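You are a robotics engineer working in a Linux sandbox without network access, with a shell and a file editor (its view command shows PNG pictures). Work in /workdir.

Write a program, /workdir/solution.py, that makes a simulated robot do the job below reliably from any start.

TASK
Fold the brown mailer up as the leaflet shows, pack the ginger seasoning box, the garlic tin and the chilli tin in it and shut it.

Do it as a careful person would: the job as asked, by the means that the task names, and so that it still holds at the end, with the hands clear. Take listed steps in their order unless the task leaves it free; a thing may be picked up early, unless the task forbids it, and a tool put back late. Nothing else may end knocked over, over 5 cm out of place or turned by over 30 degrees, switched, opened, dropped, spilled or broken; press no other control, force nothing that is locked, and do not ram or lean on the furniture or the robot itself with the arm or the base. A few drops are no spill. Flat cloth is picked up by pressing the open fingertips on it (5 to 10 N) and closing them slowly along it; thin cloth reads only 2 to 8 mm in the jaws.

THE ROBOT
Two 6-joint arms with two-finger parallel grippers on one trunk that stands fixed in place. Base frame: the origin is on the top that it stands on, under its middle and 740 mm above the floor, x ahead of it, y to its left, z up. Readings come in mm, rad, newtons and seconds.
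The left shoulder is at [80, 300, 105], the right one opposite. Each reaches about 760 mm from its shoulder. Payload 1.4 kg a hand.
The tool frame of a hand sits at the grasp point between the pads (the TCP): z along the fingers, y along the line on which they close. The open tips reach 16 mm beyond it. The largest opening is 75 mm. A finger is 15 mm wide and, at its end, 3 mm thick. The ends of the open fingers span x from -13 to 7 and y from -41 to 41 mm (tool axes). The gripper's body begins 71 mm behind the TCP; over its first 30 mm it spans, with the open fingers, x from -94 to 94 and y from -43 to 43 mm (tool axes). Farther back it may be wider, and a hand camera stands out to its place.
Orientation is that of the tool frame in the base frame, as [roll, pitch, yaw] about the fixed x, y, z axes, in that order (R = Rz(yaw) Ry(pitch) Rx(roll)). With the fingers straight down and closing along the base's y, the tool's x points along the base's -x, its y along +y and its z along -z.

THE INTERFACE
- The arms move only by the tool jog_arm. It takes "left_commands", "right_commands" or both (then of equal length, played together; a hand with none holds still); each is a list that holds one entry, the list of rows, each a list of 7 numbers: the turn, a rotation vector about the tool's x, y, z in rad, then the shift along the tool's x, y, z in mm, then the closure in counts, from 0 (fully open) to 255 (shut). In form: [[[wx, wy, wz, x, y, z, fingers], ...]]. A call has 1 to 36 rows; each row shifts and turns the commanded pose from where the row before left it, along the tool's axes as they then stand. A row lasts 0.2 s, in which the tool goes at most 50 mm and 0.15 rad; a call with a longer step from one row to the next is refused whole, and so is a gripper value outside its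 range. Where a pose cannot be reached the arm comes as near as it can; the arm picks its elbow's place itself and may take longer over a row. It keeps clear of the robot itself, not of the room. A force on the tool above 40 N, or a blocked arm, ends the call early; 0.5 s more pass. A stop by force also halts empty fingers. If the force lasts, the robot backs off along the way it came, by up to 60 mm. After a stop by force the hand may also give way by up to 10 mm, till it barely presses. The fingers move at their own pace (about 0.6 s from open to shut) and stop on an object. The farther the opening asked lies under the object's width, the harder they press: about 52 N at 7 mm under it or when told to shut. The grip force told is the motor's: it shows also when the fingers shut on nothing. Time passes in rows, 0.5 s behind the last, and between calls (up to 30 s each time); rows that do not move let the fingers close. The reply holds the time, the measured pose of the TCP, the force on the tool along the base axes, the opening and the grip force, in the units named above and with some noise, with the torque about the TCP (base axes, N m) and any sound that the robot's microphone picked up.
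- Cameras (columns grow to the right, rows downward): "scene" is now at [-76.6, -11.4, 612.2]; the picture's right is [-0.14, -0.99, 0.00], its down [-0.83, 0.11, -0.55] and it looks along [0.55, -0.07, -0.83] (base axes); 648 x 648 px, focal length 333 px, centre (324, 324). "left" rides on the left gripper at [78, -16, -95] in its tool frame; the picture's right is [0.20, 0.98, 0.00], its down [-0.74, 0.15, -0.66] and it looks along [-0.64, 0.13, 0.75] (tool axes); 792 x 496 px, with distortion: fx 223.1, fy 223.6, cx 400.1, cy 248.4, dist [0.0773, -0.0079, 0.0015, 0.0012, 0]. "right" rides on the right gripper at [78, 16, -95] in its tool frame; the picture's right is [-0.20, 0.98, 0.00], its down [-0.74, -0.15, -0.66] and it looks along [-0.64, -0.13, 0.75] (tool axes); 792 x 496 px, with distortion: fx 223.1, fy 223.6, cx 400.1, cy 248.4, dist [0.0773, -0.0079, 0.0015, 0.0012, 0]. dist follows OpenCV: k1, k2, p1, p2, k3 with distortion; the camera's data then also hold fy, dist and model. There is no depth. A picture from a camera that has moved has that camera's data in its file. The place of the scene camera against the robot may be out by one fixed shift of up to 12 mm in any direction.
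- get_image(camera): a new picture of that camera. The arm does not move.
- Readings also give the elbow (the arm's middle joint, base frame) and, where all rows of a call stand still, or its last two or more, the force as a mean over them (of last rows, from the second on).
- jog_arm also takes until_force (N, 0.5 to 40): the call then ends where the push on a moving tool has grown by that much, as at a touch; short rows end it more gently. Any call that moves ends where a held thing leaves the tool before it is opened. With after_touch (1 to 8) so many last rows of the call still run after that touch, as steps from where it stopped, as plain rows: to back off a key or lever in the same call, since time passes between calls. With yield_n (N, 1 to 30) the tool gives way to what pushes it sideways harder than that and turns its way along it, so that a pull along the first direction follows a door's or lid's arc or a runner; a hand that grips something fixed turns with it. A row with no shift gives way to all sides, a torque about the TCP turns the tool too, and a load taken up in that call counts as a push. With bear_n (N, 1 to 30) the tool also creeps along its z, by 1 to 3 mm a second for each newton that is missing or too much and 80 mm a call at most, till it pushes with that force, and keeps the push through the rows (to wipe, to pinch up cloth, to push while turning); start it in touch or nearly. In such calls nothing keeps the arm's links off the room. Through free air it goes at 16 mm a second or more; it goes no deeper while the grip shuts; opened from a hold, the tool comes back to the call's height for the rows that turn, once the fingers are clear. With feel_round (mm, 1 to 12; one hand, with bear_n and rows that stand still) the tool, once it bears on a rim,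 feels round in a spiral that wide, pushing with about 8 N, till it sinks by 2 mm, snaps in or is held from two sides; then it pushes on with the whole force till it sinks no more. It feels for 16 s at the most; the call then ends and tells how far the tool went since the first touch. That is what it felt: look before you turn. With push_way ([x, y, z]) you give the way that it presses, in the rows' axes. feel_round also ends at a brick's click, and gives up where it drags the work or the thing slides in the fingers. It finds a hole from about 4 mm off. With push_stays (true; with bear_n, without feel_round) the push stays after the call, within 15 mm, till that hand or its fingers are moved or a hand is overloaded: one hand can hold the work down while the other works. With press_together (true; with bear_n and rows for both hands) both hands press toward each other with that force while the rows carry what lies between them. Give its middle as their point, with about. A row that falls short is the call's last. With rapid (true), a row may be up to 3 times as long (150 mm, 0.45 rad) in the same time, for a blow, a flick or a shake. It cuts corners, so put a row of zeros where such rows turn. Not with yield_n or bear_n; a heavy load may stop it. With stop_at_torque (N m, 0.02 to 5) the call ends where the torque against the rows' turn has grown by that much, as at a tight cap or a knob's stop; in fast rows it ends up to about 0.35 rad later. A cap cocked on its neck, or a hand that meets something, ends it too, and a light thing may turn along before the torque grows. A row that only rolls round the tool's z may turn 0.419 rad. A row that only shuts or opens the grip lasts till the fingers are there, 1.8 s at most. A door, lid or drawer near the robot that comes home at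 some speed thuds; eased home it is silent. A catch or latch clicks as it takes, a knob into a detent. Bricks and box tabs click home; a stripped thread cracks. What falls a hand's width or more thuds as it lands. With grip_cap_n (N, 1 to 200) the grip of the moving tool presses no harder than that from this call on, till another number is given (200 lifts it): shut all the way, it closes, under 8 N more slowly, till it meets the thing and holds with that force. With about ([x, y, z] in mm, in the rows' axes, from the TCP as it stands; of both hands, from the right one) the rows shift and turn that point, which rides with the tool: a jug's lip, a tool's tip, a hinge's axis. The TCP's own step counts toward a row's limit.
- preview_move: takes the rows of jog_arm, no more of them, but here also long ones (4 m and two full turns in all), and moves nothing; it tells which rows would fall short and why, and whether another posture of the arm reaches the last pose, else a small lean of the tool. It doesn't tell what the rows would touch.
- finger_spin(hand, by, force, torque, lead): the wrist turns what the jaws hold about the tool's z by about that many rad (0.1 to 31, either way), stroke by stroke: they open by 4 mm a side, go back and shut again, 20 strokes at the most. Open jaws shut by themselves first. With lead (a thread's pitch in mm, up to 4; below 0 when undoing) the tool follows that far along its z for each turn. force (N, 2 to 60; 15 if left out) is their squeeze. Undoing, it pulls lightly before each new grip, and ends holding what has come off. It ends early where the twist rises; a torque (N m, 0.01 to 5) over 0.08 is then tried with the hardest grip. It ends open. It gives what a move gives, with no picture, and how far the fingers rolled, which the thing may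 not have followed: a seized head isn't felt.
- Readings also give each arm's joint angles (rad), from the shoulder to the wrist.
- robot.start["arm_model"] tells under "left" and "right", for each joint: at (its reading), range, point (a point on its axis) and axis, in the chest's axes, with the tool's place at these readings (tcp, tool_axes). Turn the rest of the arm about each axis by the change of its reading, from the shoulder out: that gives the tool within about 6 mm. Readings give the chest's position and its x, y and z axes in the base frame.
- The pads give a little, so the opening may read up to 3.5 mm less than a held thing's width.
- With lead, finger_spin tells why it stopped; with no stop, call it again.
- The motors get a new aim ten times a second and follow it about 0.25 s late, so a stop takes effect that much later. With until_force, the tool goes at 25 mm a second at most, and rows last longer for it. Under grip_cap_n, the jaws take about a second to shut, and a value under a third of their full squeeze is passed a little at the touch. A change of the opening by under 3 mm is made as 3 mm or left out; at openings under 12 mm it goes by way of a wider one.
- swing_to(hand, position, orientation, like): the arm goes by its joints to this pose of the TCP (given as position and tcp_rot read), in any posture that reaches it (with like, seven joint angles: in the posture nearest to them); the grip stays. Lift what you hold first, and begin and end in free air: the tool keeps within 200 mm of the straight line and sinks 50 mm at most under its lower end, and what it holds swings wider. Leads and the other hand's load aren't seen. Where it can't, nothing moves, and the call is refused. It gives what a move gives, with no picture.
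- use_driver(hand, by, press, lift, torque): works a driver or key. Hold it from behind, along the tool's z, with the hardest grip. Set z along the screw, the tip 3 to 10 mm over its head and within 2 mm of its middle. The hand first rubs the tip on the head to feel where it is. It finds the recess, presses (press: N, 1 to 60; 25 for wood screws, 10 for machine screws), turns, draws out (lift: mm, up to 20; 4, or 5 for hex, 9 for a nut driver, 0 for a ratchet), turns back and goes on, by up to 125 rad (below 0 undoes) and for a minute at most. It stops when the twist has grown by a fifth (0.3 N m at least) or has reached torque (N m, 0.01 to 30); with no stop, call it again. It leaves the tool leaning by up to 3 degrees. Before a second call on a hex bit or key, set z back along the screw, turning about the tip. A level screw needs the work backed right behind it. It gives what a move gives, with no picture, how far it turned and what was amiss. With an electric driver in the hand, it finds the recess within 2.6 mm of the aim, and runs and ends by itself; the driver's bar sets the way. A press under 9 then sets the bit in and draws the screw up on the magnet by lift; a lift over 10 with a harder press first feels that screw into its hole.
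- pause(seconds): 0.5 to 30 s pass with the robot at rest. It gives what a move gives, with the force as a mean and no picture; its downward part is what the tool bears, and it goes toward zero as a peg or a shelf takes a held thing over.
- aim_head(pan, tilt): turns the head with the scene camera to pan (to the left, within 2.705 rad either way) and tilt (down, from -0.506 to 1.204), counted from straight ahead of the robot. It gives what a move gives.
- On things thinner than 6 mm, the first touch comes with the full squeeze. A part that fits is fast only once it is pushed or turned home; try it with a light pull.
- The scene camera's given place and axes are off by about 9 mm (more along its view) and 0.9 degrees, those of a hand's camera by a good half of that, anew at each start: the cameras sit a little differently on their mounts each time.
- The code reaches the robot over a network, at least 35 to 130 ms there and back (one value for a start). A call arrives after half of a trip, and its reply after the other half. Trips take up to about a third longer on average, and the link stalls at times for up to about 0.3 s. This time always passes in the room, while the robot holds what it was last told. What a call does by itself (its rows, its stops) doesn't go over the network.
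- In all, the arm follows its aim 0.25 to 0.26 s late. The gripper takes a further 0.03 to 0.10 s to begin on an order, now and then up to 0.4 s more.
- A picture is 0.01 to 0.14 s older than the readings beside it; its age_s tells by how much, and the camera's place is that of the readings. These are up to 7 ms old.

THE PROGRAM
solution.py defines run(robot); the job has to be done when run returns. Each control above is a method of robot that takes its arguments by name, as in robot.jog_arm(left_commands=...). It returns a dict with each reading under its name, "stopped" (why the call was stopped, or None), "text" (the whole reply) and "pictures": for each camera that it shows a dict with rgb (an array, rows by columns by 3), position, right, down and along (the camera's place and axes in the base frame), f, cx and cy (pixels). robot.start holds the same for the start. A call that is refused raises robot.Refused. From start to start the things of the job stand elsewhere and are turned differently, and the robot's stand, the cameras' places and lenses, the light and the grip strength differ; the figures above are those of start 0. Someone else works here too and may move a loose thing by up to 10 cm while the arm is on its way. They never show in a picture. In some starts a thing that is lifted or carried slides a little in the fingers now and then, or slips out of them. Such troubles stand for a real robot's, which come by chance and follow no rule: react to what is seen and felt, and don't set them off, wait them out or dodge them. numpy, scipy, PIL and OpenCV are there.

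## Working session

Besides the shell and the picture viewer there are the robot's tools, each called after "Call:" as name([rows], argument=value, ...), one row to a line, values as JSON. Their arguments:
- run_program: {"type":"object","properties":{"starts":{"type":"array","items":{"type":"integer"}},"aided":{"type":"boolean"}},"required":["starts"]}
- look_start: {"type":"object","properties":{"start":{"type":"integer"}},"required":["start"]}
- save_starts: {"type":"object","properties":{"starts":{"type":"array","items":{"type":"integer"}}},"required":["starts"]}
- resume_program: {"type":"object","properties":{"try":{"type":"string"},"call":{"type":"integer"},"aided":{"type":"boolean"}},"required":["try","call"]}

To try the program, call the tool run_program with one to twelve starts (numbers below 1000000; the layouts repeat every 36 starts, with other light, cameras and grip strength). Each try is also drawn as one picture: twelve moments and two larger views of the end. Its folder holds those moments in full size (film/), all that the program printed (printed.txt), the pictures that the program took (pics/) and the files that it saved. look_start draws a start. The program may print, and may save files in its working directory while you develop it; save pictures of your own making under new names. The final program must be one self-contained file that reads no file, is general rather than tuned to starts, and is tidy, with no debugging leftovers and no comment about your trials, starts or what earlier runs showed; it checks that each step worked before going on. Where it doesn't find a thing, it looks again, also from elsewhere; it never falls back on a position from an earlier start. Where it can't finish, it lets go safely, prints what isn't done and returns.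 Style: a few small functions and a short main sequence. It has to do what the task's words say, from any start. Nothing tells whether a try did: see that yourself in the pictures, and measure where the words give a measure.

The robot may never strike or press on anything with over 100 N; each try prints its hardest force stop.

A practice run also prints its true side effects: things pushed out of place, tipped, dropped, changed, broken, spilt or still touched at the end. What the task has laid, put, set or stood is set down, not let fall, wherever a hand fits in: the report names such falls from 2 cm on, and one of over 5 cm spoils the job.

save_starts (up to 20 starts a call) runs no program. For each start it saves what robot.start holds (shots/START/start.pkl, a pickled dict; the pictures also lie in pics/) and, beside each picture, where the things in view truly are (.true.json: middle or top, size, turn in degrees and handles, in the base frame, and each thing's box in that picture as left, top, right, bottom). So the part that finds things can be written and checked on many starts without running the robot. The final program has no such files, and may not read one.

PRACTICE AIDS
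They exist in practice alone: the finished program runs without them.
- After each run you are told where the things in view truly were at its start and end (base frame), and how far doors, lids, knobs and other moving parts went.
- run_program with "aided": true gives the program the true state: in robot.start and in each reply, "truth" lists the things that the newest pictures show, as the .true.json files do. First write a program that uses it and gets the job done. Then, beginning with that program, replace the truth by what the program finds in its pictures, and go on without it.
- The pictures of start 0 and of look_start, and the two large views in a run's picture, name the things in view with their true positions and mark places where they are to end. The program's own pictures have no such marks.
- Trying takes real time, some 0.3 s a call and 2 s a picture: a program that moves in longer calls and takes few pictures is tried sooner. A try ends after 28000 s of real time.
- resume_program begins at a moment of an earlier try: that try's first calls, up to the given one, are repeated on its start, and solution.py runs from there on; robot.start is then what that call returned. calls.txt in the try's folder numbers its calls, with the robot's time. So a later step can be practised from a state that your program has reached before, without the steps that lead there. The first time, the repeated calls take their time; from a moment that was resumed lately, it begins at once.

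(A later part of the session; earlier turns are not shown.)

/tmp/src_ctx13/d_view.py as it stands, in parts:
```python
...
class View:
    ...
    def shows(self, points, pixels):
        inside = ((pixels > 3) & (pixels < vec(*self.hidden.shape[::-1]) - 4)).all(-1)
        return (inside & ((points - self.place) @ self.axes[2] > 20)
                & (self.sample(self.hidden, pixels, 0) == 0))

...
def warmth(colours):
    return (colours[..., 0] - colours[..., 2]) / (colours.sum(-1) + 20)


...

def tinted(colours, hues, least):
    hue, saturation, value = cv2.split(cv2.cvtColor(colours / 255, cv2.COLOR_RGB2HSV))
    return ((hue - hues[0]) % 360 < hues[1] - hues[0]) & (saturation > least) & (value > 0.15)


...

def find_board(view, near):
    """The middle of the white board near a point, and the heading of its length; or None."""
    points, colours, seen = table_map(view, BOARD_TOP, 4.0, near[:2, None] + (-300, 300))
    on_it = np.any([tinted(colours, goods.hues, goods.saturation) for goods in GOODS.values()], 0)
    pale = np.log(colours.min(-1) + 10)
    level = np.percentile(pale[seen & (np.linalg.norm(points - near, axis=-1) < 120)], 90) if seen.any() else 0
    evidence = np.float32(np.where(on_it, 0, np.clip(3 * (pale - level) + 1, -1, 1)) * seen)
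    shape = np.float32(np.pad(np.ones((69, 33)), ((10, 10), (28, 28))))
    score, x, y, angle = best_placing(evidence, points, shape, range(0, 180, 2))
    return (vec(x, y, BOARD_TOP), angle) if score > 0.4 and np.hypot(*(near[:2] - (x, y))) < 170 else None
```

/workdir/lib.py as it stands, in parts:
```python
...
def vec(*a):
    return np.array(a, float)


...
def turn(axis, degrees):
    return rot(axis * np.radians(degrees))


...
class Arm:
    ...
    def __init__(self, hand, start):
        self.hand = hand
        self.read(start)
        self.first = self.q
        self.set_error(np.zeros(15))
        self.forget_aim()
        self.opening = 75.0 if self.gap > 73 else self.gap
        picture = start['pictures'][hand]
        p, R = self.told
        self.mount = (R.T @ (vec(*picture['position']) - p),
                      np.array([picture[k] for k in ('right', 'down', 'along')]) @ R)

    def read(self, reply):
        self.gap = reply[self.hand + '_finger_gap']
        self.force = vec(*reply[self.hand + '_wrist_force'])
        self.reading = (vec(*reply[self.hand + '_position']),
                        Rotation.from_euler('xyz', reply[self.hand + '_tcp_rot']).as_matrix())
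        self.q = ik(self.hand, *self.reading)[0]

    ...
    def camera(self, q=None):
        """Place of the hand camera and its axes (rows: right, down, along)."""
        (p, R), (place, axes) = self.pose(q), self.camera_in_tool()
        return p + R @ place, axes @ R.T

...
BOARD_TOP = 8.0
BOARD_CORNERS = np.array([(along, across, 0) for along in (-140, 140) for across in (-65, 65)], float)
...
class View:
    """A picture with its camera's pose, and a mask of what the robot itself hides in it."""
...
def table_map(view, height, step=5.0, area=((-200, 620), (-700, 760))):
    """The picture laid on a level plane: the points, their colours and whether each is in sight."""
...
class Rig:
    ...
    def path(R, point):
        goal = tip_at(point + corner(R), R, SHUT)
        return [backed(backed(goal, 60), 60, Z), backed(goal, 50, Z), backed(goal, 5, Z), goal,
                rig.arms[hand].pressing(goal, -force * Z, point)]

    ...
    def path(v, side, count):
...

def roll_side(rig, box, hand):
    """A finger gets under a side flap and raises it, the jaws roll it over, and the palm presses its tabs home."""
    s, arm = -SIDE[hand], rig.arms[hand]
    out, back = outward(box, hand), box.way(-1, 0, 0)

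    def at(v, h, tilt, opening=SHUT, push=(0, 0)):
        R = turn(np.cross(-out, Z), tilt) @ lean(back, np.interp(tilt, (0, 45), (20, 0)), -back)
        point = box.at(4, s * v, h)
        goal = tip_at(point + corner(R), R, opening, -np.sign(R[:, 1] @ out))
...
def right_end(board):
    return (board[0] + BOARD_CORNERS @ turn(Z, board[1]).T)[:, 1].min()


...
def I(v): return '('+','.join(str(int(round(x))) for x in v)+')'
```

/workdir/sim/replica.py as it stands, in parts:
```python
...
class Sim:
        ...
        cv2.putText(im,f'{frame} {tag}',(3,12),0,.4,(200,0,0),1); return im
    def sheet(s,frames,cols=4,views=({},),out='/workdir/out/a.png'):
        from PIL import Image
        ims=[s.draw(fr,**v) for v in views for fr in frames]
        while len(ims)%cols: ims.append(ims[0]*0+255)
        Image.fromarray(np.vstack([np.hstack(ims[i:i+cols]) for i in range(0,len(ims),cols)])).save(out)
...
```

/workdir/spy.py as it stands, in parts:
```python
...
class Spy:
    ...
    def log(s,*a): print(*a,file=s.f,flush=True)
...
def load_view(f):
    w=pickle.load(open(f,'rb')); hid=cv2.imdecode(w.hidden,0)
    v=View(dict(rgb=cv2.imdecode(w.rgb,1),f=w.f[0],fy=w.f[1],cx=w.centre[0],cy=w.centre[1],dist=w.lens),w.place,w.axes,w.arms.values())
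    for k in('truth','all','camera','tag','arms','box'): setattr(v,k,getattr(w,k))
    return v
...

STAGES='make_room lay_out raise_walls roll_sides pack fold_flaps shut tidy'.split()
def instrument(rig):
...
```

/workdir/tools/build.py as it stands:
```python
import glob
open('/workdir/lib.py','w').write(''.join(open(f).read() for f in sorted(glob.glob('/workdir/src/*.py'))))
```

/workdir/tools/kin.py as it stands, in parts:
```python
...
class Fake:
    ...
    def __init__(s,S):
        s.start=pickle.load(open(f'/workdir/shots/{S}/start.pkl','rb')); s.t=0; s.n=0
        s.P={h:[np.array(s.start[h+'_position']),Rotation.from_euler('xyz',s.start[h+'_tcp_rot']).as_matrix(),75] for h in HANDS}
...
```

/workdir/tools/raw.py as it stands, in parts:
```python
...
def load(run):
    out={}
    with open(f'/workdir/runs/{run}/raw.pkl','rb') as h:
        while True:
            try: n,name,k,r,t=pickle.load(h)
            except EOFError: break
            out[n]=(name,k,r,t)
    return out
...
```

```bash
cd /workdir && for s in 56 57 69 42 63 43; do echo == $s; grep -v TEXT runs/048_start$s/log.txt | grep -E ' roll_side [LR]' | sed -E 's/ (fe|be|wi)[+-][=?]-?[0-9]+//g; s/ (fr|ba|li)[=?]-?[0-9]+//g; s/roll_side //' | cut -c1-130 | awk 'NR%1==0' | grep -vE 'g0 +\|.*XXX' | sed -n '3,11p;15,22p' ; done 2>/dev/null | head -90
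```

```text
== 56
#282 L(281,228,7) e(-1,0,0) F(-2,0,1) g0  | T(282,-16,2)179 in+?13 in-=14
#283 L(282,197,6) e(0,3,0) F(2,8,2) g0  | T(282,-16,2)178 in+?13 to-=4 in-=21
#284 L(278,97,77) e(-2,0,1) F(1,2,0) g50  | T(282,-19,2)178 in+?13 ou-=80 to-=6 in-=24
#287 L(279,63,38) e(2,-8,3) F(-1,0,2) g32  | T(286,-22,2)175 in+?13 ou-=89 to-=98 in-=45
#291 L(278,72,24) e(-1,-5,2) F(0,-1,1) g14  | T(286,-21,2)176 in+?13 ou-=90 to-=70 in-=107
#292 L(323,71,28) e(-4,-5,-1) F(1,-2,2) g17  | T(286,-21,2)176 in+?13 ou-=90 to-=70 in-=107
#293 L(324,72,28) e(-2,-4,1) F(-4,2,9) g8  | T(286,-20,2)176 in+?13 ou-=90 to-=69 in-=111
#294 L(325,71,28) e(-1,-5,1) F(-4,0,7) g9  | T(286,-20,2)176 in+?13 ou-=90 to-=70 in-=110
#295 L(327,71,18) e(11,-14,14) F(-3,0,16) g9  | T(286,-20,2)176 in+?13 ou-=90 to-=80 in-=100
#316 R(274,-249,69) e(0,-1,-1) F(1,0,1) g0  | T(280,-2,2)180 in+=13 ou-=90 to-=88 in-=92
#317 R(273,-248,7) e(-1,0,0) F(-1,0,1) g0  | T(280,-2,2)180 in+=13 ou-=90 to-=88 in-=92
#318 R(273,-217,6) e(-1,-2,-1) F(1,-3,0) g0  | T(280,-2,2)180 to+=3 in+=19 ou-=90 to-=88 in-=92
#319 R(273,-120,76) e(-2,-1,0) F(2,-1,0) g50  | T(281,-1,2)181 ou+=80 to+=6 in+=23 ou-=90 to-=88 in-=92
#322 R(275,-85,36) e(2,8,0) F(-2,0,2) g31  | T(285,5,2)183 ou+=89 to+=98 in+=47 ou-=90 to-=88 in-=92
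#323 R(275,-92,26) e(0,6,3) F(-2,2,12) g14  | T(285,5,2)183 ou+=89 to+=75 in+=96 ou-=90 to-=88 in-=92
#324 R(318,-90,28) e(-4,7,-1) F(0,3,-1) g17  | T(285,3,2)183 ou+=89 to+=76 in+=95 ou-=90 to-=88 in-=92
#325 R(320,-95,28) e(-2,3,1) F(-8,-1,11) g8  | T(286,2,2)182 ou+=90 to+=73 in+=107 ou-=90 to-=88 in-=92
== 57
#286 L(283,190,4) e(0,5,-3) F(2,8,2) g0  | T(281,-27,2)178 in+?18 in-=20
#287 L(278,89,75) e(-2,1,-1) F(2,1,1) g50  | T(280,-31,2)177 in+?18 ou-=78 to-=7 in-=28
#290 L(280,55,35) e(2,-7,0) F(0,1,2) g33  | T(283,-33,2)175 in+?18 ou-=89 to-=98 in-=51
#291 L(281,61,25) e(1,-7,2) F(-1,1,8) g14  | T(282,-33,2)176 in+?18 ou-=89 to-=74 in-=99
#292 L(323,59,25) e(-4,-7,-3) F(0,-4,-2) g17  | T(283,-32,2)176 in+?18 ou-=89 to-=74 in-=99
#293 L(324,63,25) e(-3,-4,-2) F(-5,0,8) g8  | T(284,-30,2)177 in+?18 ou-=90 to-=74 in-=107
#294 L(324,63,25) e(-3,-4,-2) F(-4,-1,6) g9  | T(284,-30,2)177 in+?18 ou-=90 to-=74 in-=106
#295 L(327,63,17) e(11,-13,13) F(-5,0,21) g9  | T(287,-31,2)176 in+?18 ou-=90 to-=82 in-=99
#296 L(328,60,18) e(11,-16,14) F(-4,-1,21) g16  | T(287,-31,2)176 in+?18 ou-=90 to-=89 in-=90
#317 R(268,-244,8) e(-1,1,0) F(-1,0,2) g0  | T(274,1,2)180 in+=18 ou-=90 to-=88 in-=91
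#318 R(268,-213,7) e(-2,-1,0) F(1,-1,0) g0  | T(274,1,2)180 to+=3 in+=24 ou-=90 to-=88 in-=91
#319 R(268,-115,77) e(-3,0,1) F(2,-1,1) g50  | T(275,1,2)180 ou+=74 to+=9 in+=36 ou-=90 to-=88 in-=91
#322 R(271,-82,36) e(2,7,1) F(-1,1,1) g32  | T(279,5,2)183 ou+=88 to+=90 in+=54 ou-=90 to-=88 in-=91
#323 R(271,-87,26) e(0,7,3) F(-1,0,8) g16  | T(279,5,2)183 ou+=89 to+=81 in+=88 ou-=90 to-=88 in-=91
#324 R(305,-85,24) e(-13,9,-5) F(-7,2,5) g18  | T(302,6,2)185 ou+=89 to+=80 in+=89 ou-=90 to-=88 in-=91
#325 R(307,-89,23) e(-11,6,-4) F(-10,0,11) g9  | T(303,7,2)185 ou+=90 to+=74 in+=106 ou-=90 to-=88 in-=91
#326 R(308,-89,23) e(-10,6,-4) F(-10,3,8) g9  | T(304,7,2)185 ou+=90 to+=74 in+=106 ou-=90 to-=88 in-=91
== 69
#297 L(288,208,0) e(-1,12,-6) F(2,16,6) g0  | T(285,-16,2)177 in+?12 to-=-2 in-=10
#298 L(282,98,76) e(-4,-1,0) F(2,1,1) g50  | T(284,-24,2)175 in+?12 ou-=78 to-=7 in-=23
#301 L(285,63,37) e(2,-10,1) F(-1,-1,2) g31  | T(285,-23,2)175 in+?12 ou-=89 to-=98 in-=48
#305 L(284,74,22) e(-1,-5,0) F(2,-3,1) g13  | T(286,-21,2)175 in+?12 ou-=90 to-=69 in-=110
#306 L(327,73,26) e(-5,-3,-3) F(0,-2,-1) g17  | T(286,-21,2)176 in+?12 ou-=90 to-=69 in-=109
#307 L(328,73,26) e(-4,-4,-1) F(-2,0,6) g8  | T(286,-19,2)176 in+?12 ou-=90 to-=72 in-=109
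#308 L(328,73,26) e(-3,-4,-1) F(-4,-1,1) g9  | T(286,-19,2)176 in+?12 ou-=90 to-=72 in-=108
#309 L(333,73,18) e(12,-13,15) F(-6,-2,14) g9  | T(288,-19,2)175 in+?12 ou-=90 to-=81 in-=100
#310 L(332,71,16) e(11,-15,13) F(0,0,13) g16  | T(288,-19,2)175 in+?12 ou-=90 to-=86 in-=94
#332 R(275,-245,7) e(-1,0,0) F(0,0,1) g0  | T(278,2,2)180 in+=12 ou-=90 to-=85 in-=94
#333 R(275,-221,1) e(-1,-9,-6) F(2,-10,1) g0  | T(279,3,2)181 in+=11 ou-=90 to-=85 in-=94
#334 R(273,-115,77) e(-3,0,1) F(1,-2,0) g50  | T(279,7,2)182 ou+=76 to+=7 in+=24 ou-=90 to-=85 in-=94
#337 R(275,-81,36) e(2,8,1) F(0,1,2) g33  | T(281,8,2)183 ou+=89 to+=98 in+=46 ou-=90 to-=85 in-=94
#338 R(277,-86,26) e(1,8,3) F(-1,0,9) g16  | T(281,8,2)183 ou+=89 to+=78 in+=91 ou-=90 to-=85 in-=94
#339 R(309,-86,23) e(-12,8,-5) F(-6,3,4) g18  | T(303,8,2)185 ou+=89 to+=80 in+=89 ou-=90 to-=85 in-=94
#340 R(311,-89,22) e(-11,4,-4) F(-11,1,13) g8  | T(305,8,2)185 ou+=90 to+=78 in+=103 ou-=90 to-=85 in-=94
#341 R(313,-89,22) e(-9,5,-4) F(-8,1,7) g9  | T(306,8,2)185 ou+=90 to+=79 in+=102 ou-=90 to-=85 in-=94
== 42
#339 L(282,144,1) e(0,9,-5) F(2,8,0) g0  | T(277,-83,2)177 in+?19 in-=8
#340 L(276,38,76) e(-2,1,0) F(-3,2,1) g50  | T(275,-90,2)176 in+?19 ou-=74 to-=8 in-=22
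#343 L(277,2,37) e(2,-10,2) F(-2,0,1) g33  | T(277,-91,2)174 in+?19 ou-=89 to-=98 in-=53
#344 L(278,3,27) e(1,-13,5) F(-1,-3,7) g16  | T(276,-90,2)175 in+?19 ou-=89 to-=78 in-=92
#345 L(312,4,25) e(-12,-11,-4) F(-5,-2,1) g17  | T(300,-88,2)174 in+?19 ou-=89 to-=77 in-=93
#346 L(314,7,24) e(-10,-8,-3) F(-8,-2,7) g8  | T(301,-89,2)174 in+?19 ou-=90 to-=70 in-=110
#347 L(314,7,24) e(-10,-8,-3) F(-7,-1,6) g9  | T(302,-89,2)174 in+?19 ou-=90 to-=70 in-=110
#348 L(320,7,15) e(6,-18,12) F(-4,-2,13) g9  | T(305,-90,2)174 in+?19 ou-=90 to-=80 in-=100
#349 L(320,7,14) e(6,-18,11) F(-4,-3,16) g16  | T(303,-90,2)174 in+?19 ou-=90 to-=80 in-=99
#371 R(273,-244,6) e(-1,1,-1) F(0,0,1) g0  | T(279,-2,2)180 in+=19 ou-=90 to-=82 in-=98
#372 R(271,-215,4) e(-2,-2,-2) F(0,-8,2) g0  | T(279,-1,2)180 in+=24 ou-=90 to-=82 in-=98
#373 R(271,-116,74) e(-2,0,-2) F(1,-3,1) g50  | T(279,1,2)181 ou+=81 to+=6 in+=31 ou-=90 to-=82 in-=98
#376 R(299,-76,47) e(25,13,11) F(-3,-2,18) g33  | T(286,12,2)187 ou+=86 to+=73 in+=66 ou-=90 to-=82 in-=98
#377 R(284,-91,28) e(9,4,6) F(-5,5,13) g36  | T(285,7,2)183 ou+=89 to+=78 in+=89 ou-=90 to-=82 in-=98
#378 R(306,-95,18) e(-15,0,-10) F(-4,4,2) g34  | T(296,0,4)182 t3 ou+=89 to+=77 in+=92 ou-=90 to-=82 in-=98
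#379 R(306,-96,18) e(-14,0,-9) F(-8,0,9) g34  | T(296,0,4)182 t3 ou+=89 to+=78 in+=92 ou-=90 to-=82 in-=98
#380 R(312,-95,20) e(-9,0,-7) F(-2,1,1) g34  | T(296,0,4)182 t2 ou+=89 to+=77 in+=93 ou-=90 to-=82 in-=97
== 63
#350 L(286,154,-1) e(0,13,-7) F(3,15,8) g0  | T(285,-74,2)178 in+?19 to-=-3 in-=6
#351 L(281,44,75) e(-3,1,-1) F(-2,2,0) g50  | T(284,-82,2)176 in+?19 ou-=76 to-=7 in-=21
#354 L(282,8,38) e(1,-10,3) F(0,1,2) g33  | T(286,-83,2)175 in+?19 ou-=89 to-=98 in-=46
#355 L(284,12,26) e(1,-10,4) F(-2,-2,9) g16  | T(286,-82,2)175 in+?19 ou-=89 to-=80 in-=89
#356 L(317,15,25) e(-13,-6,-3) F(-6,-1,8) g18  | T(312,-80,2)174 in+?19 ou-=89 to-=80 in-=89
#357 L(319,18,24) e(-10,-4,-3) F(-9,2,12) g9  | T(314,-81,2)173 in+?19 ou-=90 to-=75 in-=106
#358 L(319,18,24) e(-10,-4,-2) F(-8,0,9) g9  | T(314,-81,2)173 in+?19 ou-=90 to-=75 in-=105
#359 L(325,16,13) e(5,-14,10) F(-4,-1,12) g10  | T(315,-81,2)173 in+?19 ou-=90 to-=80 in-=100
#360 L(324,21,10) e(4,-10,6) F(-3,0,11) g16  | T(312,-79,2)174 in+?19 ou-=90 to-=81 in-=100
#381 R(271,-247,7) e(-1,-1,0) F(0,0,1) g0  | T(277,-1,2)180 in+=19 ou-=90 to-=82 in-=98
#382 R(270,-216,7) e(-2,-3,0) F(1,-2,0) g0  | T(277,-1,2)180 to+=2 in+=22 ou-=90 to-=82 in-=98
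#383 R(270,-116,77) e(-2,-1,1) F(2,-2,2) g48  | T(277,-1,2)180 ou+=74 to+=10 in+=39 ou-=90 to-=82 in-=98
#386 R(271,-83,36) e(1,7,1) F(-1,1,1) g31  | T(280,5,2)183 ou+=89 to+=93 in+=55 ou-=90 to-=82 in-=98
#387 R(272,-87,26) e(0,8,4) F(0,0,8) g17  | T(280,5,2)183 ou+=89 to+=80 in+=88 ou-=90 to-=82 in-=98
#388 R(305,-87,23) e(-13,7,-6) F(-6,2,3) g18  | T(302,4,2)185 ou+=89 to+=78 in+=91 ou-=90 to-=82 in-=98
#389 R(309,-90,22) e(-10,5,-4) F(-11,0,10) g9  | T(304,5,2)185 ou+=90 to+=72 in+=109 ou-=90 to-=82 in-=98
#390 R(309,-90,22) e(-10,5,-4) F(-8,0,5) g9  | T(304,5,2)185 ou+=90 to+=72 in+=108 ou-=90 to-=82 in-=98
```

```bash
cd /workdir && cat > /tmp/tab.py <<'E'
import sys,pickle; sys.path.insert(0,'/workdir')
from lib import *
L=pickle.load(open('sim/layouts.pkl','rb'))
for S in range(36):
    T=L[S]['T']; th=lambda n:[x for k,x in T.items() if n in k][0]
    g=th('garlic'); b=(vec(*g['centre'][:2],8),th('ginger')['yaw']+90)
    m=T['brown mailer']
    print(S,min((335,385,435),key=lambda e:abs(e-L[S]['edge'])),'B',I(b[0][:2]),round(b[1])%180,'re',round(right_end(b)),'M',I(m['centre'][:2]),round((m['yaw']+90)%360-180),end=' | ' if S%2==0 else '\n')
print(L[0].keys())
E
python3 /tmp/tab.py; grep -v TEXT runs/048_start43/log.txt | grep -nE 'CAL|STOP|carry|LOOK' | cut -c1-210 | sed -n 1,24p
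```

```text
0 435 B (216,94) 14 re -3 M (301,-265) 14 | 1 385 B (288,184) 93 re 41 M (233,-219) 14
2 385 B (208,587) 10 re 499 M (262,179) -23 | 3 385 B (89,585) 170 re 497 M (241,168) 17
4 385 B (213,575) 37 re 439 M (224,173) 16 | 5 385 B (142,552) 19 re 445 M (221,176) -6
6 435 B (289,41) 3 re -31 M (261,-268) 33 | 7 435 B (248,576) 13 re 481 M (241,238) 10
8 385 B (263,237) 96 re 91 M (246,-188) -7 | 9 385 B (162,548) 24 re 432 M (256,171) -8
10 385 B (160,507) 17 re 404 M (214,167) 26 | 11 435 B (237,578) 7 re 496 M (264,194) -6
12 385 B (213,509) 179 re 442 M (226,138) -21 | 13 385 B (225,549) 22 re 436 M (261,204) 7
14 385 B (202,127) 3 re 55 M (259,-182) -32 | 15 435 B (251,617) 14 re 520 M (243,228) 26
16 335 B (126,155) 2 re 85 M (214,-196) 27 | 17 385 B (229,52) 174 re -27 M (231,-241) 33
18 385 B (188,142) 174 re 63 M (277,-175) 22 | 19 385 B (163,543) 163 re 440 M (203,148) 9
20 385 B (248,478) 123 re 325 M (246,115) 15 | 21 385 B (249,382) 118 re 228 M (212,38) 37
22 385 B (174,544) 25 re 426 M (218,178) -25 | 23 335 B (133,567) 174 re 488 M (229,201) -13
24 385 B (227,186) 82 re 38 M (273,-168) -25 | 25 385 B (195,506) 8 re 422 M (229,184) 30
26 385 B (193,584) 126 re 433 M (220,141) -9 | 27 435 B (236,126) 165 re 27 M (271,-280) 28
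28 385 B (177,527) 8 re 443 M (262,212) 15 | 29 435 B (282,85) 10 re -3 M (323,-212) -7
30 385 B (294,284) 84 re 138 M (214,-154) 13 | 31 335 B (85,533) 26 re 413 M (238,214) -4
32 385 B (254,186) 69 re 32 M (206,-220) 1 | 33 385 B (140,526) 13 re 431 M (225,160) -34
34 385 B (185,591) 113 re 437 M (225,177) -2 | 35 385 B (189,517) 172 re 433 M (224,165) -19
dict_keys(['edge', 'T'])
2:#42 t=45 CAL [242.  236.5  10.3] [ 0.  -0.  -0.2  3.   1.4  1.9 -0.   0.   1.1  0.2  1.4 -0.6  0.3  0.3  0.1] [0. 0. 0. 0. 0. 0. 0. 0. 0. 0. 0. 0. 0. 0. 0.] [ 5.  -0.3  2.5] 7 | T(241,238,2)10 
19:#64 t=77 LOOK s25 0.99 d(2,-1,0) fr:20/20 | T(239,238,2)11 fr=20
28:#76 t=94 LOOK s25 0.99 d(2,-1,0) fr:33/33 | T(238,239,2)11 fr=33
38:#89 t=115 LOOK s25 0.99 d(2,-1,1) fr:35/35 | T(240,239,2)11 fr=35
42:#97 lever L(307,298,0) e(-19,6,8) F(2,-2,6) g28 STOP stopped in row 1 (left hand): the force on the tool passed i | T(250,243,2)11 fr=81
46:#102 t=132 LOOK s25 0.96 d(2,-1,0) fr:64/64 | T(241,242,2)11 fr=64
47:#105 carry L(321,224,81) e(0,-1,0) F(-3,2,-1) g47  | T(241,242,2)11 fr=64
48:#106 carry L(321,225,10) e(0,0,-1) F(-1,0,1) g47  | T(241,242,2)11 fr=64
49:#107 carry L(303,223,10) e(0,0,0) F(2,-1,0) g2  | T(241,245,2)10 fr=89
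50:#109 carry L(304,40,11) e(-1,-2,0) F(0,0,0) g2  | T(329,-14,2)142 fr=90
51:#110 carry L(286,55,110) e(0,-2,0) F(1,-1,-2) g58  | T(331,-16,2)142 fr=64
52:#112 t=155 LOOK s25 0.95 d(3,-3,0) fr:64/64 | T(331,-16,2)142 fr=64
53:#115 carry L(292,47,81) e(-2,-3,0) F(-1,2,0) g48  | T(331,-16,2)142 fr=64
54:#116 carry L(291,48,9) e(-3,-2,-1) F(-1,0,1) g48  | T(331,-16,2)142 fr=64
55:#117 carry L(293,48,10) e(-1,-2,-1) F(-2,1,0) g48  | T(331,-16,2)142 fr=64
56:#118 carry L(311,38,11) e(1,0,1) F(-2,2,0) g2  | T(336,-17,2)141 fr=90
57:#119 carry L(277,13,12) e(1,-2,0) F(0,-1,2) g2  | T(334,-12,2)179 fr=89
58:#120 carry L(251,17,111) e(0,2,0) F(-2,3,-1) g60  | T(335,-12,2)179 fr=64
59:#122 t=176 LOOK s25 0.86 d(4,-3,0) fr:63/64 | T(335,-12,2)179 fr=64
61:#170 t=236 CAL [322.1  -5.6 175.6] [ 3.4 -0.  -0.2  3.4  1.5  1.9  3.   5.2 -0.4  0.9  1.8 -2.   0.3  0.3 -0.1] [ 6.6 -0.2  0.7 -2.   0.7 -1.9 -3.  -5.2 -1.2 -5.   2.7  1.2 -0.1 -0.3  0.4] [-24.8 -15.6  13.9
71:#184 t=258 LOOK s25 0.65 d(-36,-13,7) in-:2/-1 | T(337,-2,2)161 fr=63
72:#186 t=258 LOOK s120 0.62 d(-36,-14,7) in-:0/-1 | T(337,-2,2)161 fr=63
80:#199 t=282 LOOK s25 0.67 d(-32,-14,7) in-:5/0 | T(331,-28,2)161 fr=63
81:#201 t=282 LOOK s120 0.66 d(-33,-14,7) in-:5/0 | T(331,-28,2)161 fr=63
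```

```bash
cd /workdir && cat tools/things.py tools/raw.py; python3 - <<'E'
import pickle
f=open('/workdir/runs/048_start43/raw.pkl','rb'); last=None
while True:
    try: n,name,k,r,a=pickle.load(f)
    except EOFError: break
    for t in r.get('truth') or []:
        if t['name']=='brown mailer':
            c=(*[round(x) for x in t['centre']],round(t['yaw']))
            if n>110 and n<175 and (last is None or max(abs(a-b) for a,b in zip(c,last))>2): print(n,name,round(r.get('clock',0)),c,[round(x) for x in r.get('left_position',[])],[round(x) for x in r.get('right_position',[])])
            last=c
E
```

```text
"""things.py RUN_START : calls at which goods/board/box truth changed, and sounds"""
import sys,pickle,glob,numpy as np
n,s=sys.argv[1].split('_'); f=open(f'/workdir/runs/{int(n):03d}_start{s}/raw.pkl','rb'); last={}
while True:
    try: i,name,k,r,_=pickle.load(f)
    except EOFError: break
    o=''
    for t in r.get('truth') or []:
        if any(w in t['name'] for w in('ginger','garlic','chilli','board')):
            c=np.array(t['centre']); key=t['name'][:3]
            if key not in last or np.linalg.norm(c-last[key][0])>6 or abs(t['tilt']-last[key][1])>3: o+=f" {key}{tuple(int(x) for x in c)}y{t['yaw']:.0f}t{t['tilt']}"; last[key]=(c,t['tilt'])
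    h=[l[:80] for l in r['text'].split('\n') if 'heard' in l]
    if o or h or r.get('stopped'): print(i,name,o,*h,(r.get('stopped') or '')[:70])
import pickle,sys
sys.path.insert(0,'/workdir')
import lib
import numpy as np
np.set_printoptions(precision=2,suppress=True,linewidth=200)
def load(run):
    out={}
    with open(f'/workdir/runs/{run}/raw.pkl','rb') as h:
        while True:
            try: n,name,k,r,t=pickle.load(h)
            except EOFError: break
            out[n]=(name,k,r,t)
    return out
if __name__=='__main__':
    d=load(sys.argv[1])
    for n in map(int,sys.argv[2:]):
        name,k,r,t=d[n]; print(n,name,{a:(len(b[0]) if 'commands' in a else b) for a,b in k.items()})
        print('  ',' | '.join(l for l in r['text'].split('\n') if not l.startswith(('clock','left_','right_','chest','head pan'))))
        for h in('left','right'):
            if h+'_commands' in k and h+'_position' in r: print('  ',h,r[h+'_position'],'told',t[h][0][0],'q',np.degrees(lib.ik(h,np.array(r[h+'_position']),lib.Rotation.from_euler('xyz',r[h+'_tcp_rot']).as_matrix())[0]).round(1),'aim',np.degrees(t[h][1]).round(1),'F',r[h+'_wrist_force'],r[h+'_wrist_torque'])
118 jog_arm 167 (336, -17, 2, -129) [304, 28, 30] [300, -303, 303]
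119 jog_arm 173 (334, -12, 2, -91) [269, 3, 30] [300, -303, 303]
147 jog_arm 208 (360, 6, 2, -102) [297, 299, 315] [300, -303, 303]
```

```bash
cd /workdir && cat > /tmp/tm.py <<'E'
import sys,pickle; sys.path.insert(0,'/workdir')
from lib import *
ims=[]
for S in map(int,sys.argv[1:]):
    st=pickle.load(open(f'shots/{S}/start.pkl','rb')); p=st['pictures']['scene']
    v=View(p,np.array(p['position']),np.array([p[k] for k in('right','down','along')]))
    pts,c,seen=table_map(v,0,4.0,((-200,620),(-900,900)))
    im=np.ascontiguousarray((c*seen[...,None])[::-1,::-1]).astype(np.uint8)
    for y in range(-800,801,200): cv2.line(im,(int((900-y)/4),0),(int((900-y)/4),8),(255,0,0),1)
    cv2.putText(im,str(S),(5,25),0,.7,(255,255,0),2); ims.append(im)
n=3; ims+= [0*ims[0]]*(-len(ims)%n)
cv2.imwrite('out/a.png',np.vstack([np.hstack(ims[i:i+n]) for i in range(0,len(ims),n)])[...,::-1])
E
python3 /tmp/tm.py 0 1 6 8 14 16 17 18 24 27 29 30 32 23 7 3 33 20
```

```text
(no output)
```

View /workdir/out/a.png

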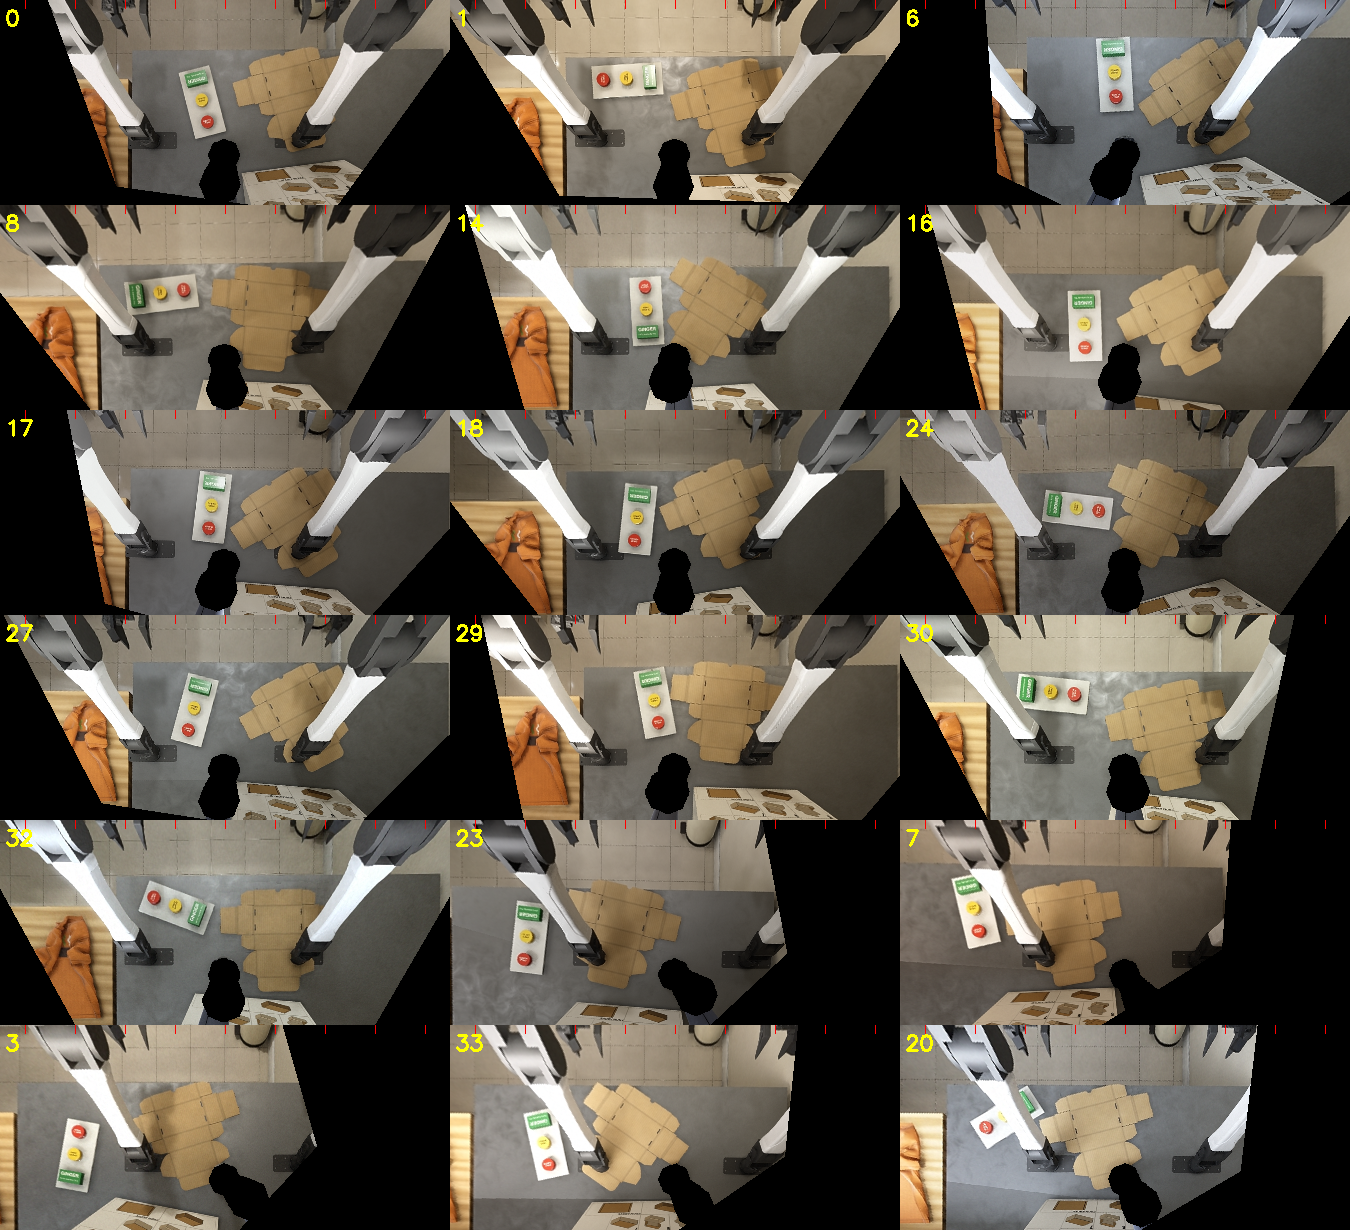

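```bash
cd /workdir && cat > /tmp/tm2.py <<'E'
import sys,pickle,glob; sys.path.insert(0,'/workdir')
from spy import *
ims=[]
for S in sys.argv[1:]:
    fs=sorted(glob.glob(f'runs/048_start{S}/v/*.pkl'))
    for f in fs:
        w=pickle.load(open(f,'rb'))
        if w.tag=='make_room' and w.camera=='scene': break
    v=load_view(f)
    pts,c,seen=table_map(v,0,4.0,((-100,620),(-900,900)))
    im=np.ascontiguousarray((c*(.45+.55*seen[...,None]))[::-1,::-1]).astype(np.uint8)
    for y in range(-800,801,200): cv2.line(im,(int((900-y)/4),0),(int((900-y)/4),8),(255,0,0),1)
    cv2.putText(im,f'{S}/{int(S)%36}',(5,25),0,.7,(255,255,0),2); ims.append(im)
n=3; ims+= [0*ims[0]]*(-len(ims)%n)
cv2.imwrite('out/a.png',np.vstack([np.hstack(ims[i:i+n]) for i in range(0,len(ims),n)])[...,::-1])
E
python3 /tmp/tm2.py 59 43 39 69 56 57 52 53 68
```

```text
(no output)
```

View /workdir/out/a.png

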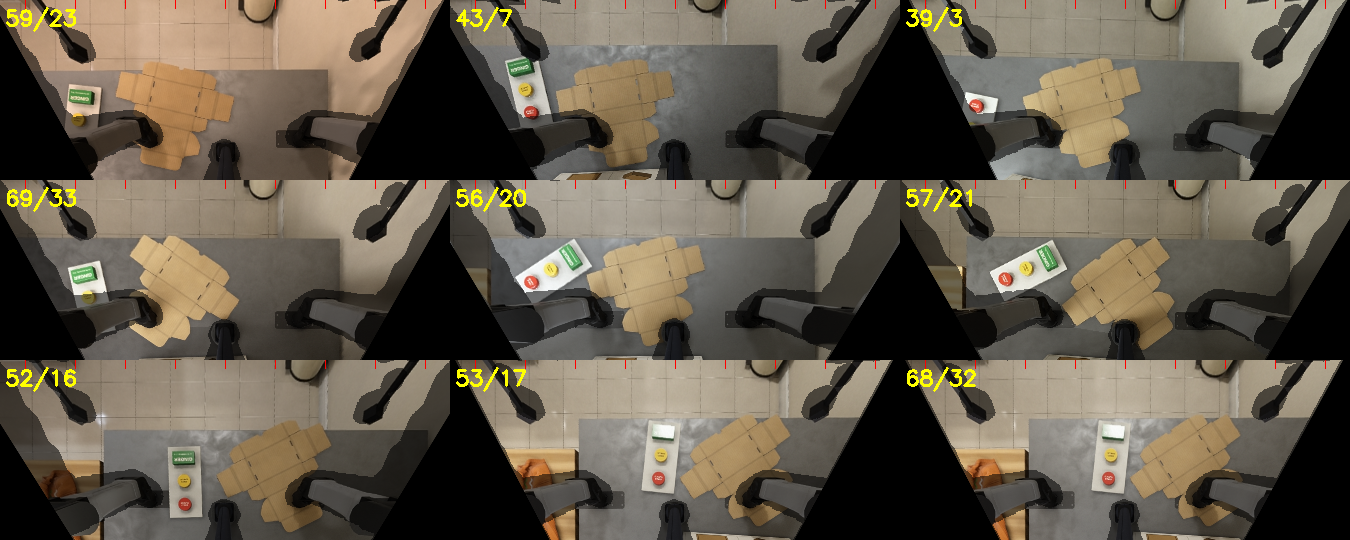

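```bash
cd /workdir && cp -r src /tmp/src_ctx14 && python3 - <<'E'
import re
p='src/d_view.py'; s=open(p).read()
i=s.index('def find_board')
s=s[:i]+'''def find_board(views, near):
    """The middle of the white board near a point and the heading of its length, by its edges; or None."""
    slopes, weight = 0, 1e-6
    for view in views:
        points, colours, seen = table_map(view, BOARD_TOP, 3.0, near[:2, None] + (-330, 330))
        plain = seen & (np.ptp(colours, axis=-1) < 0.4 * colours.max(-1))
        plain = cv2.erode(np.float32(plain), np.ones((5, 5)))
        pale = cv2.GaussianBlur(np.log(colours.min(-1) + 10), (0, 0), 1)
        slope = np.float32(np.gradient(pale))
        slopes, weight = slopes + plain * slope / (np.hypot(*slope) + 0.03), weight + plain
    slopes, found = np.float32(slopes / weight), []
    for degrees in range(0, 180, 2):
        shape = np.zeros((111, 111), np.uint8)
        corners = cv2.convexHull(np.int32(((BOARD_CORNERS @ turn(Z, degrees).T)[:, 1::-1] / 3 + 55) * 16))
        rim = np.float32(np.gradient(cv2.fillConvexPoly(shape, corners, 255, cv2.LINE_AA, 4) / 255))
        score = sum(cv2.filter2D(slope, -1, kernel, borderType=cv2.BORDER_CONSTANT) for slope, kernel in zip(slopes, rim))
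        score *= (np.linalg.norm(points - near, axis=-1) < 170) / np.hypot(*rim).sum()
        found.append((score.max(), score.argmax(), degrees))
    score, index, degrees = max(found)
    find_board.score = score
    return (points.reshape(-1, 3)[index], degrees) if score > 0.1 else None
'''
s=s.replace('''def tinted(''','''def find_table_end(view):
    """The y of the table's right end, where its grey gives way to something paler; far off if none shows."""
    points, colours, seen = table_map(view, 0, 2.0, ((140, 320), (-700, -340)))
    pale = np.log(colours.sum(-1) + 20)
    steps = np.where(seen[:, :-6] & seen[:, 6:] & (warmth(colours)[:, 6:] < warmth(colours)[:, :-6] + 0.03), pale[:, :-6] - pale[:, 6:], 0)
    steps = np.percentile(steps, 70, axis=0)
    find_table_end.score = steps.max()
    return points[0, steps.argmax() + 3, 1] if steps.max() > 0.15 else -700.0


def tinted(''')
open(p,'w').write(s)
E
python3 tools/build.py; cat > /tmp/fb.py <<'E'
import sys,pickle,glob,time; sys.path.insert(0,'/workdir')
from spy import *
out=[]
for d in sorted(glob.glob('runs/04[678]_start*')):
    o=''
    for f in sorted(glob.glob(d+'/v/*.pkl')):
        w=pickle.load(open(f,'rb'))
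        if w.tag not in('make_room','look_down','drag_board'): continue
        B=[t for k,t in w.all.items() if 'board' in k]
        if not B: continue
        v=load_view(f); c=vec(*B[0]['centre'][:2],8)
        r=find_board([v],c+(30,-20,0))
        o+=f" {w.camera[0]}{f[-7:-4]}:{find_board.score:.2f}"+(f"{I((r[0]-c)[:2])}{(r[1]-B[0]['yaw']-90+90)%180-90:.0f}" if r else '')
        if w.camera=='scene' and w.tag=='make_room': o+=f' END{find_table_end(v):.0f}/{find_table_end.score:.2f}'
    print(d[5:],o,flush=True)
E
time python3 /tmp/fb.py
```

```text
046_start36  s070:0.80(-3,-2)0 END-700/0.05 s071:0.80(-3,-2)0 END-700/0.07 l075:0.59(-3,1)0 l086:0.43(-6,4)-2 l098:0.45(-6,1)0 l109:0.46(-6,4)0 l121:0.48(-6,1)1
046_start39  l045:0.67(-3,13)-2 l049:0.65(-6,10)-2
046_start42  s072:0.54(-3,-2)1 END-700/0.04 s073:0.53(-3,-2)1 END-700/0.04 l077:0.44(0,1)1 l090:0.31(63,85)-88 l094:0.33(66,82)-90 l098:0.34(66,88)-90
046_start43  s040:0.42(-3,-2)1 END-416/0.38 s041:0.42(-3,-2)1 END-416/0.38 l045:0.66(0,7)1
046_start50  s069:0.74(0,1)-1 END-700/0.03 s070:0.74(0,1)-1 END-700/0.03 l074:0.58(-3,1)1 l086:0.50(-6,4)0 l097:0.51(-9,4)0 l108:0.50(-6,4)0 l119:0.49(-6,4)0
046_start52  s074:0.67(3,1)0 END-700/0.03 s075:0.67(3,1)0 END-700/0.03 l079:0.36(-9,19)-2 l090:0.36(-3,7)-1 l101:0.37(60,1)0 l112:0.36(-3,4)1 l123:0.36(-3,4)1
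046_start56  s038:0.56(-3,1)1 END-564/0.38 s039:0.56(-3,1)1 END-564/0.38 l043:0.74(-6,7)-1
046_start57  s039:0.65(0,-2)0 END-664/0.42 s040:0.65(0,-2)0 END-664/0.42 l044:0.73(-6,10)-2
046_start59  l048:0.68(-6,4)0 l052:0.74(-6,4)0
046_start60  s068:0.73(3,1)0 END-700/0.03 s069:0.73(3,1)0 END-700/0.03 l073:0.55(3,4)0 l084:0.39(-9,4)-2 l095:0.41(-6,7)-3 l106:0.41(-6,7)-3 l117:0.42(-3,10)-3
046_start68  s076:0.63(0,-2)1 END-700/0.11 s077:0.63(0,-2)1 END-700/0.12 l081:0.56(0,1)-1 l093:0.46(-3,4)-1
046_start69  s038:0.35(0,1)-1 END-464/0.34 s039:0.35(0,1)-1 END-464/0.34 l045:0.58(-3,4)-1 l049:0.70(-3,4)-1
047_start20 
048_start36  s070:0.81(0,-2)0 END-700/0.05 s071:0.81(0,-2)0 END-700/0.05 l075:0.61(-3,1)0 l088:0.48(-6,1)0
048_start39  l045:0.67(-3,13)-2 l049:0.64(-6,10)-2
048_start42  s072:0.54(-3,-2)1 END-700/0.04 s073:0.54(-3,-2)1 END-700/0.04 l077:0.43(-6,1)-1 l090:0.35(-6,4)-1 l406:0.40(-3,4)-1 l439:0.44(-6,4)-1 l468:0.44(-6,4)-1
048_start43  s043:0.42(-3,-2)1 END-416/0.38 s044:0.42(-3,-2)1 END-416/0.38 l048:0.66(-3,7)1
048_start52  s075:0.67(0,1)0 END-700/0.03 s076:0.67(0,1)0 END-700/0.03 l080:0.36(-9,19)-2 l093:0.37(-3,4)-1 l108:0.38(-6,7)0 l121:0.37(-6,4)0 l137:0.37(168,-2)4
048_start53  s068:0.58(0,1)0 END-700/0.02 s069:0.58(0,1)0 END-700/0.02 l073:0.51(0,1)0 l086:0.41(0,4)0 l090:0.27(129,-122)6 l094:0.35(-3,1)0 l098:0.26(120,118)4 l102:0.06 l106:0.39(6,1)0 l405:0.23(135,-35)6 l410:0.23(120,115)4 l414:0.06 l418:0.25(174,43)-84 l422:0.44(195,-8)-84 l426:0.08 l431:0.14(150,-137)-84
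048_start56  s038:0.56(-3,1)1 END-564/0.39 s039:0.56(-3,1)1 END-564/0.39 l043:0.73(-6,7)-1 l342:0.73(-6,10)-1 l370:0.74(-6,10)-1 l397:0.74(-6,10)-1
048_start57  s038:0.64(3,-2)0 END-664/0.40 s039:0.64(3,-2)0 END-664/0.41 l043:0.73(-6,10)-2 l342:0.70(-6,10)0 l372:0.71(-6,10)0 l401:0.71(-6,10)0
048_start59  l045:0.70(-6,4)0 l049:0.74(-6,4)0
048_start60  s068:0.73(3,1)0 END-700/0.03 s069:0.73(3,1)0 END-700/0.04 l073:0.57(3,4)-2 l086:0.43(-6,1)-3
048_start63  s070:0.78(0,1)1 END-700/0.04 s071:0.78(0,1)1 END-700/0.03 l075:0.55(-3,4)-1 l088:0.48(-3,4)-1 l406:0.48(-3,4)1 l441:0.51(-6,7)-1
048_start69  s038:0.34(0,1)-1 END-464/0.34 s039:0.34(0,1)-1 END-464/0.34 l046:0.60(-3,4)-1 l050:0.72(-3,4)-1 l357:0.70(-6,7)-1 l385:0.71(-6,7)-1 l411:0.72(-6,7)-1
real	1m17.662s
user	1m16.762s
sys	0m0.384s
```

```bash
cd /workdir && for s in 43 57; do grep -v TEXT runs/048_start$s/log.txt | grep -B5 -A2 -m1 'lever.*STOP' | cut -c1-150; done; grep -v TEXT runs/048_start36/log.txt | grep -E 'lever|LOOK' | sed -n 28,60p | cut -c1-130
```

```text
#87 lever L(328,301,84) e(5,2,1) F(-2,0,-1) g74  | T(240,239,2)11 fr=35
#89 t=115 LOOK s25 0.99 d(2,-1,1) fr:35/35 | T(240,239,2)11 fr=35
#92 lever L(317,301,72) e(-1,1,0) F(-1,-1,1) g62  | T(240,239,2)11 fr=35
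#93 lever L(318,301,6) e(1,1,0) F(-1,0,1) g62  | T(240,239,2)11 fr=35
#94 lever L(317,298,-2) e(-9,6,7) F(2,-2,24) g62  | T(240,239,2)11 fr=35
#97 lever L(307,298,0) e(-19,6,8) F(2,-2,6) g28 STOP stopped in row 1 (left hand): the force on the tool passed i | T(250,243,2)11 fr=81
#98 lever L(292,291,4) e(23,-2,23) F(3,6,28) g9  | T(246,241,3)10 t2 fr=122 ba=2
#99 lever L(302,297,23) e(1,1,3) F(-1,0,-2) g40  | T(242,242,3)10 t1 fr=92
#67 lever L(263,127,83) e(3,1,0) F(-2,1,-1) g75  | T(216,41,2)36 fr=30
#69 t=86 LOOK s25 0.98 d(-1,-3,0) fr:31/30 | T(216,41,2)36 fr=30
#72 lever L(259,125,72) e(0,0,0) F(-1,-1,3) g64  | T(216,41,2)36 fr=30
#73 lever L(260,125,6) e(0,0,0) F(0,0,1) g64  | T(216,41,2)36 fr=30
#74 lever L(258,128,0) e(-12,5,9) F(1,-2,29) g64  | T(216,41,2)36 fr=30
#77 lever L(242,114,3) e(-27,-8,12) F(2,-1,9) g2 STOP stopped in row 1 (left hand): the force on the tool passed i | T(223,46,2)37 fr=80
#78 lever L(237,110,3) e(9,17,14) F(4,7,25) g3  | T(221,46,2)36 fr=108
#79 lever L(241,113,10) e(3,3,2) F(0,1,1) g14  | T(219,45,2)36 fr=97
#127 t=154 LOOK s25 0.96 d(2,-1,0) fr:30/29 | T(264,-266,2)9 fr=29
#130 lever R(345,-208,72) e(0,1,0) F(0,0,0) g65  | T(264,-266,2)9 fr=29
#131 lever R(346,-208,5) e(1,1,-1) F(-1,-1,2) g65  | T(264,-266,2)9 fr=29
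#132 lever R(346,-208,5) e(1,1,-1) F(1,0,1) g65  | T(264,-266,2)9 fr=29
#133 lever R(345,-209,5) e(0,0,-1) F(1,1,0) g65  | T(264,-266,2)9 fr=29
#134 lever R(345,-208,-2) e(-6,-8,8) F(-1,1,20) g65  | T(264,-266,2)9 fr=29
#135 lever R(336,-210,-2) e(-15,-10,8) F(-3,2,21) g32  | T(269,-265,2)9 fr=54
#136 lever R(315,-212,2) e(23,9,24) F(-1,1,29) g14  | T(268,-266,2)9 fr=118
#137 lever R(330,-214,25) e(2,-3,3) F(0,0,-1) g44  | T(266,-269,4)8 t1 fr=89
#138 lever R(354,-209,84) e(3,0,1) F(-2,0,0) g74  | T(267,-270,2)8 fr=60
#140 t=172 LOOK s25 0.94 d(2,-1,0) fr:61/60 | T(267,-270,2)8 fr=60
#150 t=201 LOOK s25 0.92 d(1,1,0) fr:59/60 | T(336,-81,2)179 fr=60
#201 lever L(337,122,71) e(-3,-1,0) F(-2,2,0) g75  | T(336,-81,2)179 fr=60
#202 lever L(338,122,7) e(-2,-1,1) F(0,0,1) g75  | T(336,-81,2)179 fr=60
#203 lever L(339,123,5) e(-1,0,-1) F(-2,0,0) g75  | T(336,-81,2)179 fr=60
#204 lever L(342,128,-5) e(-4,-6,7) F(-2,2,20) g75  | T(336,-81,2)179 fr=60
#205 lever L(341,124,-5) e(-5,-10,6) F(3,-1,20) g55  | T(336,-78,2)179 fr=60
#206 lever L(341,117,11) e(-11,21,17) F(0,2,18) g55  | T(335,-78,2)178 fr=60 in-=28
#207 lever L(344,120,20) e(4,3,-1) F(2,-2,0) g66  | T(336,-82,2)179 fr=60 in-=7
#208 lever L(343,126,80) e(2,2,-3) F(0,1,-1) g72  | T(336,-82,2)179 fr=60 in-=7
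#212 t=289 LOOK s25 0.91 d(-1,0,0) in-:4/7 | T(336,-82,2)179 fr?60 in-=7
#215 lever L(340,122,70) e(0,1,-1) F(-2,1,-1) g73  | T(336,-82,2)179 fr=60 in-=7
#216 lever L(339,122,5) e(-2,1,-1) F(0,1,0) g73  | T(336,-82,2)179 fr=60 in-=7
#217 lever L(341,121,4) e(1,0,-2) F(-3,1,0) g73  | T(336,-82,2)179 fr=60 in-=7
#218 lever L(342,121,5) e(2,-1,-1) F(-2,1,0) g73  | T(336,-82,2)179 fr=60 in-=7
#219 lever L(342,121,5) e(2,0,-1) F(1,0,0) g73  | T(336,-82,2)179 fr=60 in-=7
#220 lever L(341,127,-4) e(-4,-5,8) F(1,0,15) g73  | T(336,-82,2)179 fr=60 to-=-2 in-=6
#221 lever L(341,125,-4) e(-5,-7,8) F(0,3,16) g48  | T(336,-80,2)179 fr=60 to-=-2 in-=5
#222 lever L(341,116,14) e(-11,25,22) F(2,4,16) g47  | T(333,-81,2)177 fr=60 in-=31
#223 lever L(342,113,21) e(2,1,2) F(1,0,0) g60  | T(335,-87,2)178 fr=59 to-=-2 in-=8
#224 lever L(340,125,85) e(0,2,2) F(1,0,-1) g75  | T(335,-87,2)178 fr=59 to-=-2 in-=8
#228 t=314 LOOK s25 0.93 d(-1,0,0) in-:5/8 | T(335,-87,2)178 fr?59 to-=-2 in-=8
#231 lever L(343,115,71) e(0,-1,-1) F(-3,1,0) g74  | T(335,-87,2)178 fr=59 to-=-2 in-=8
```

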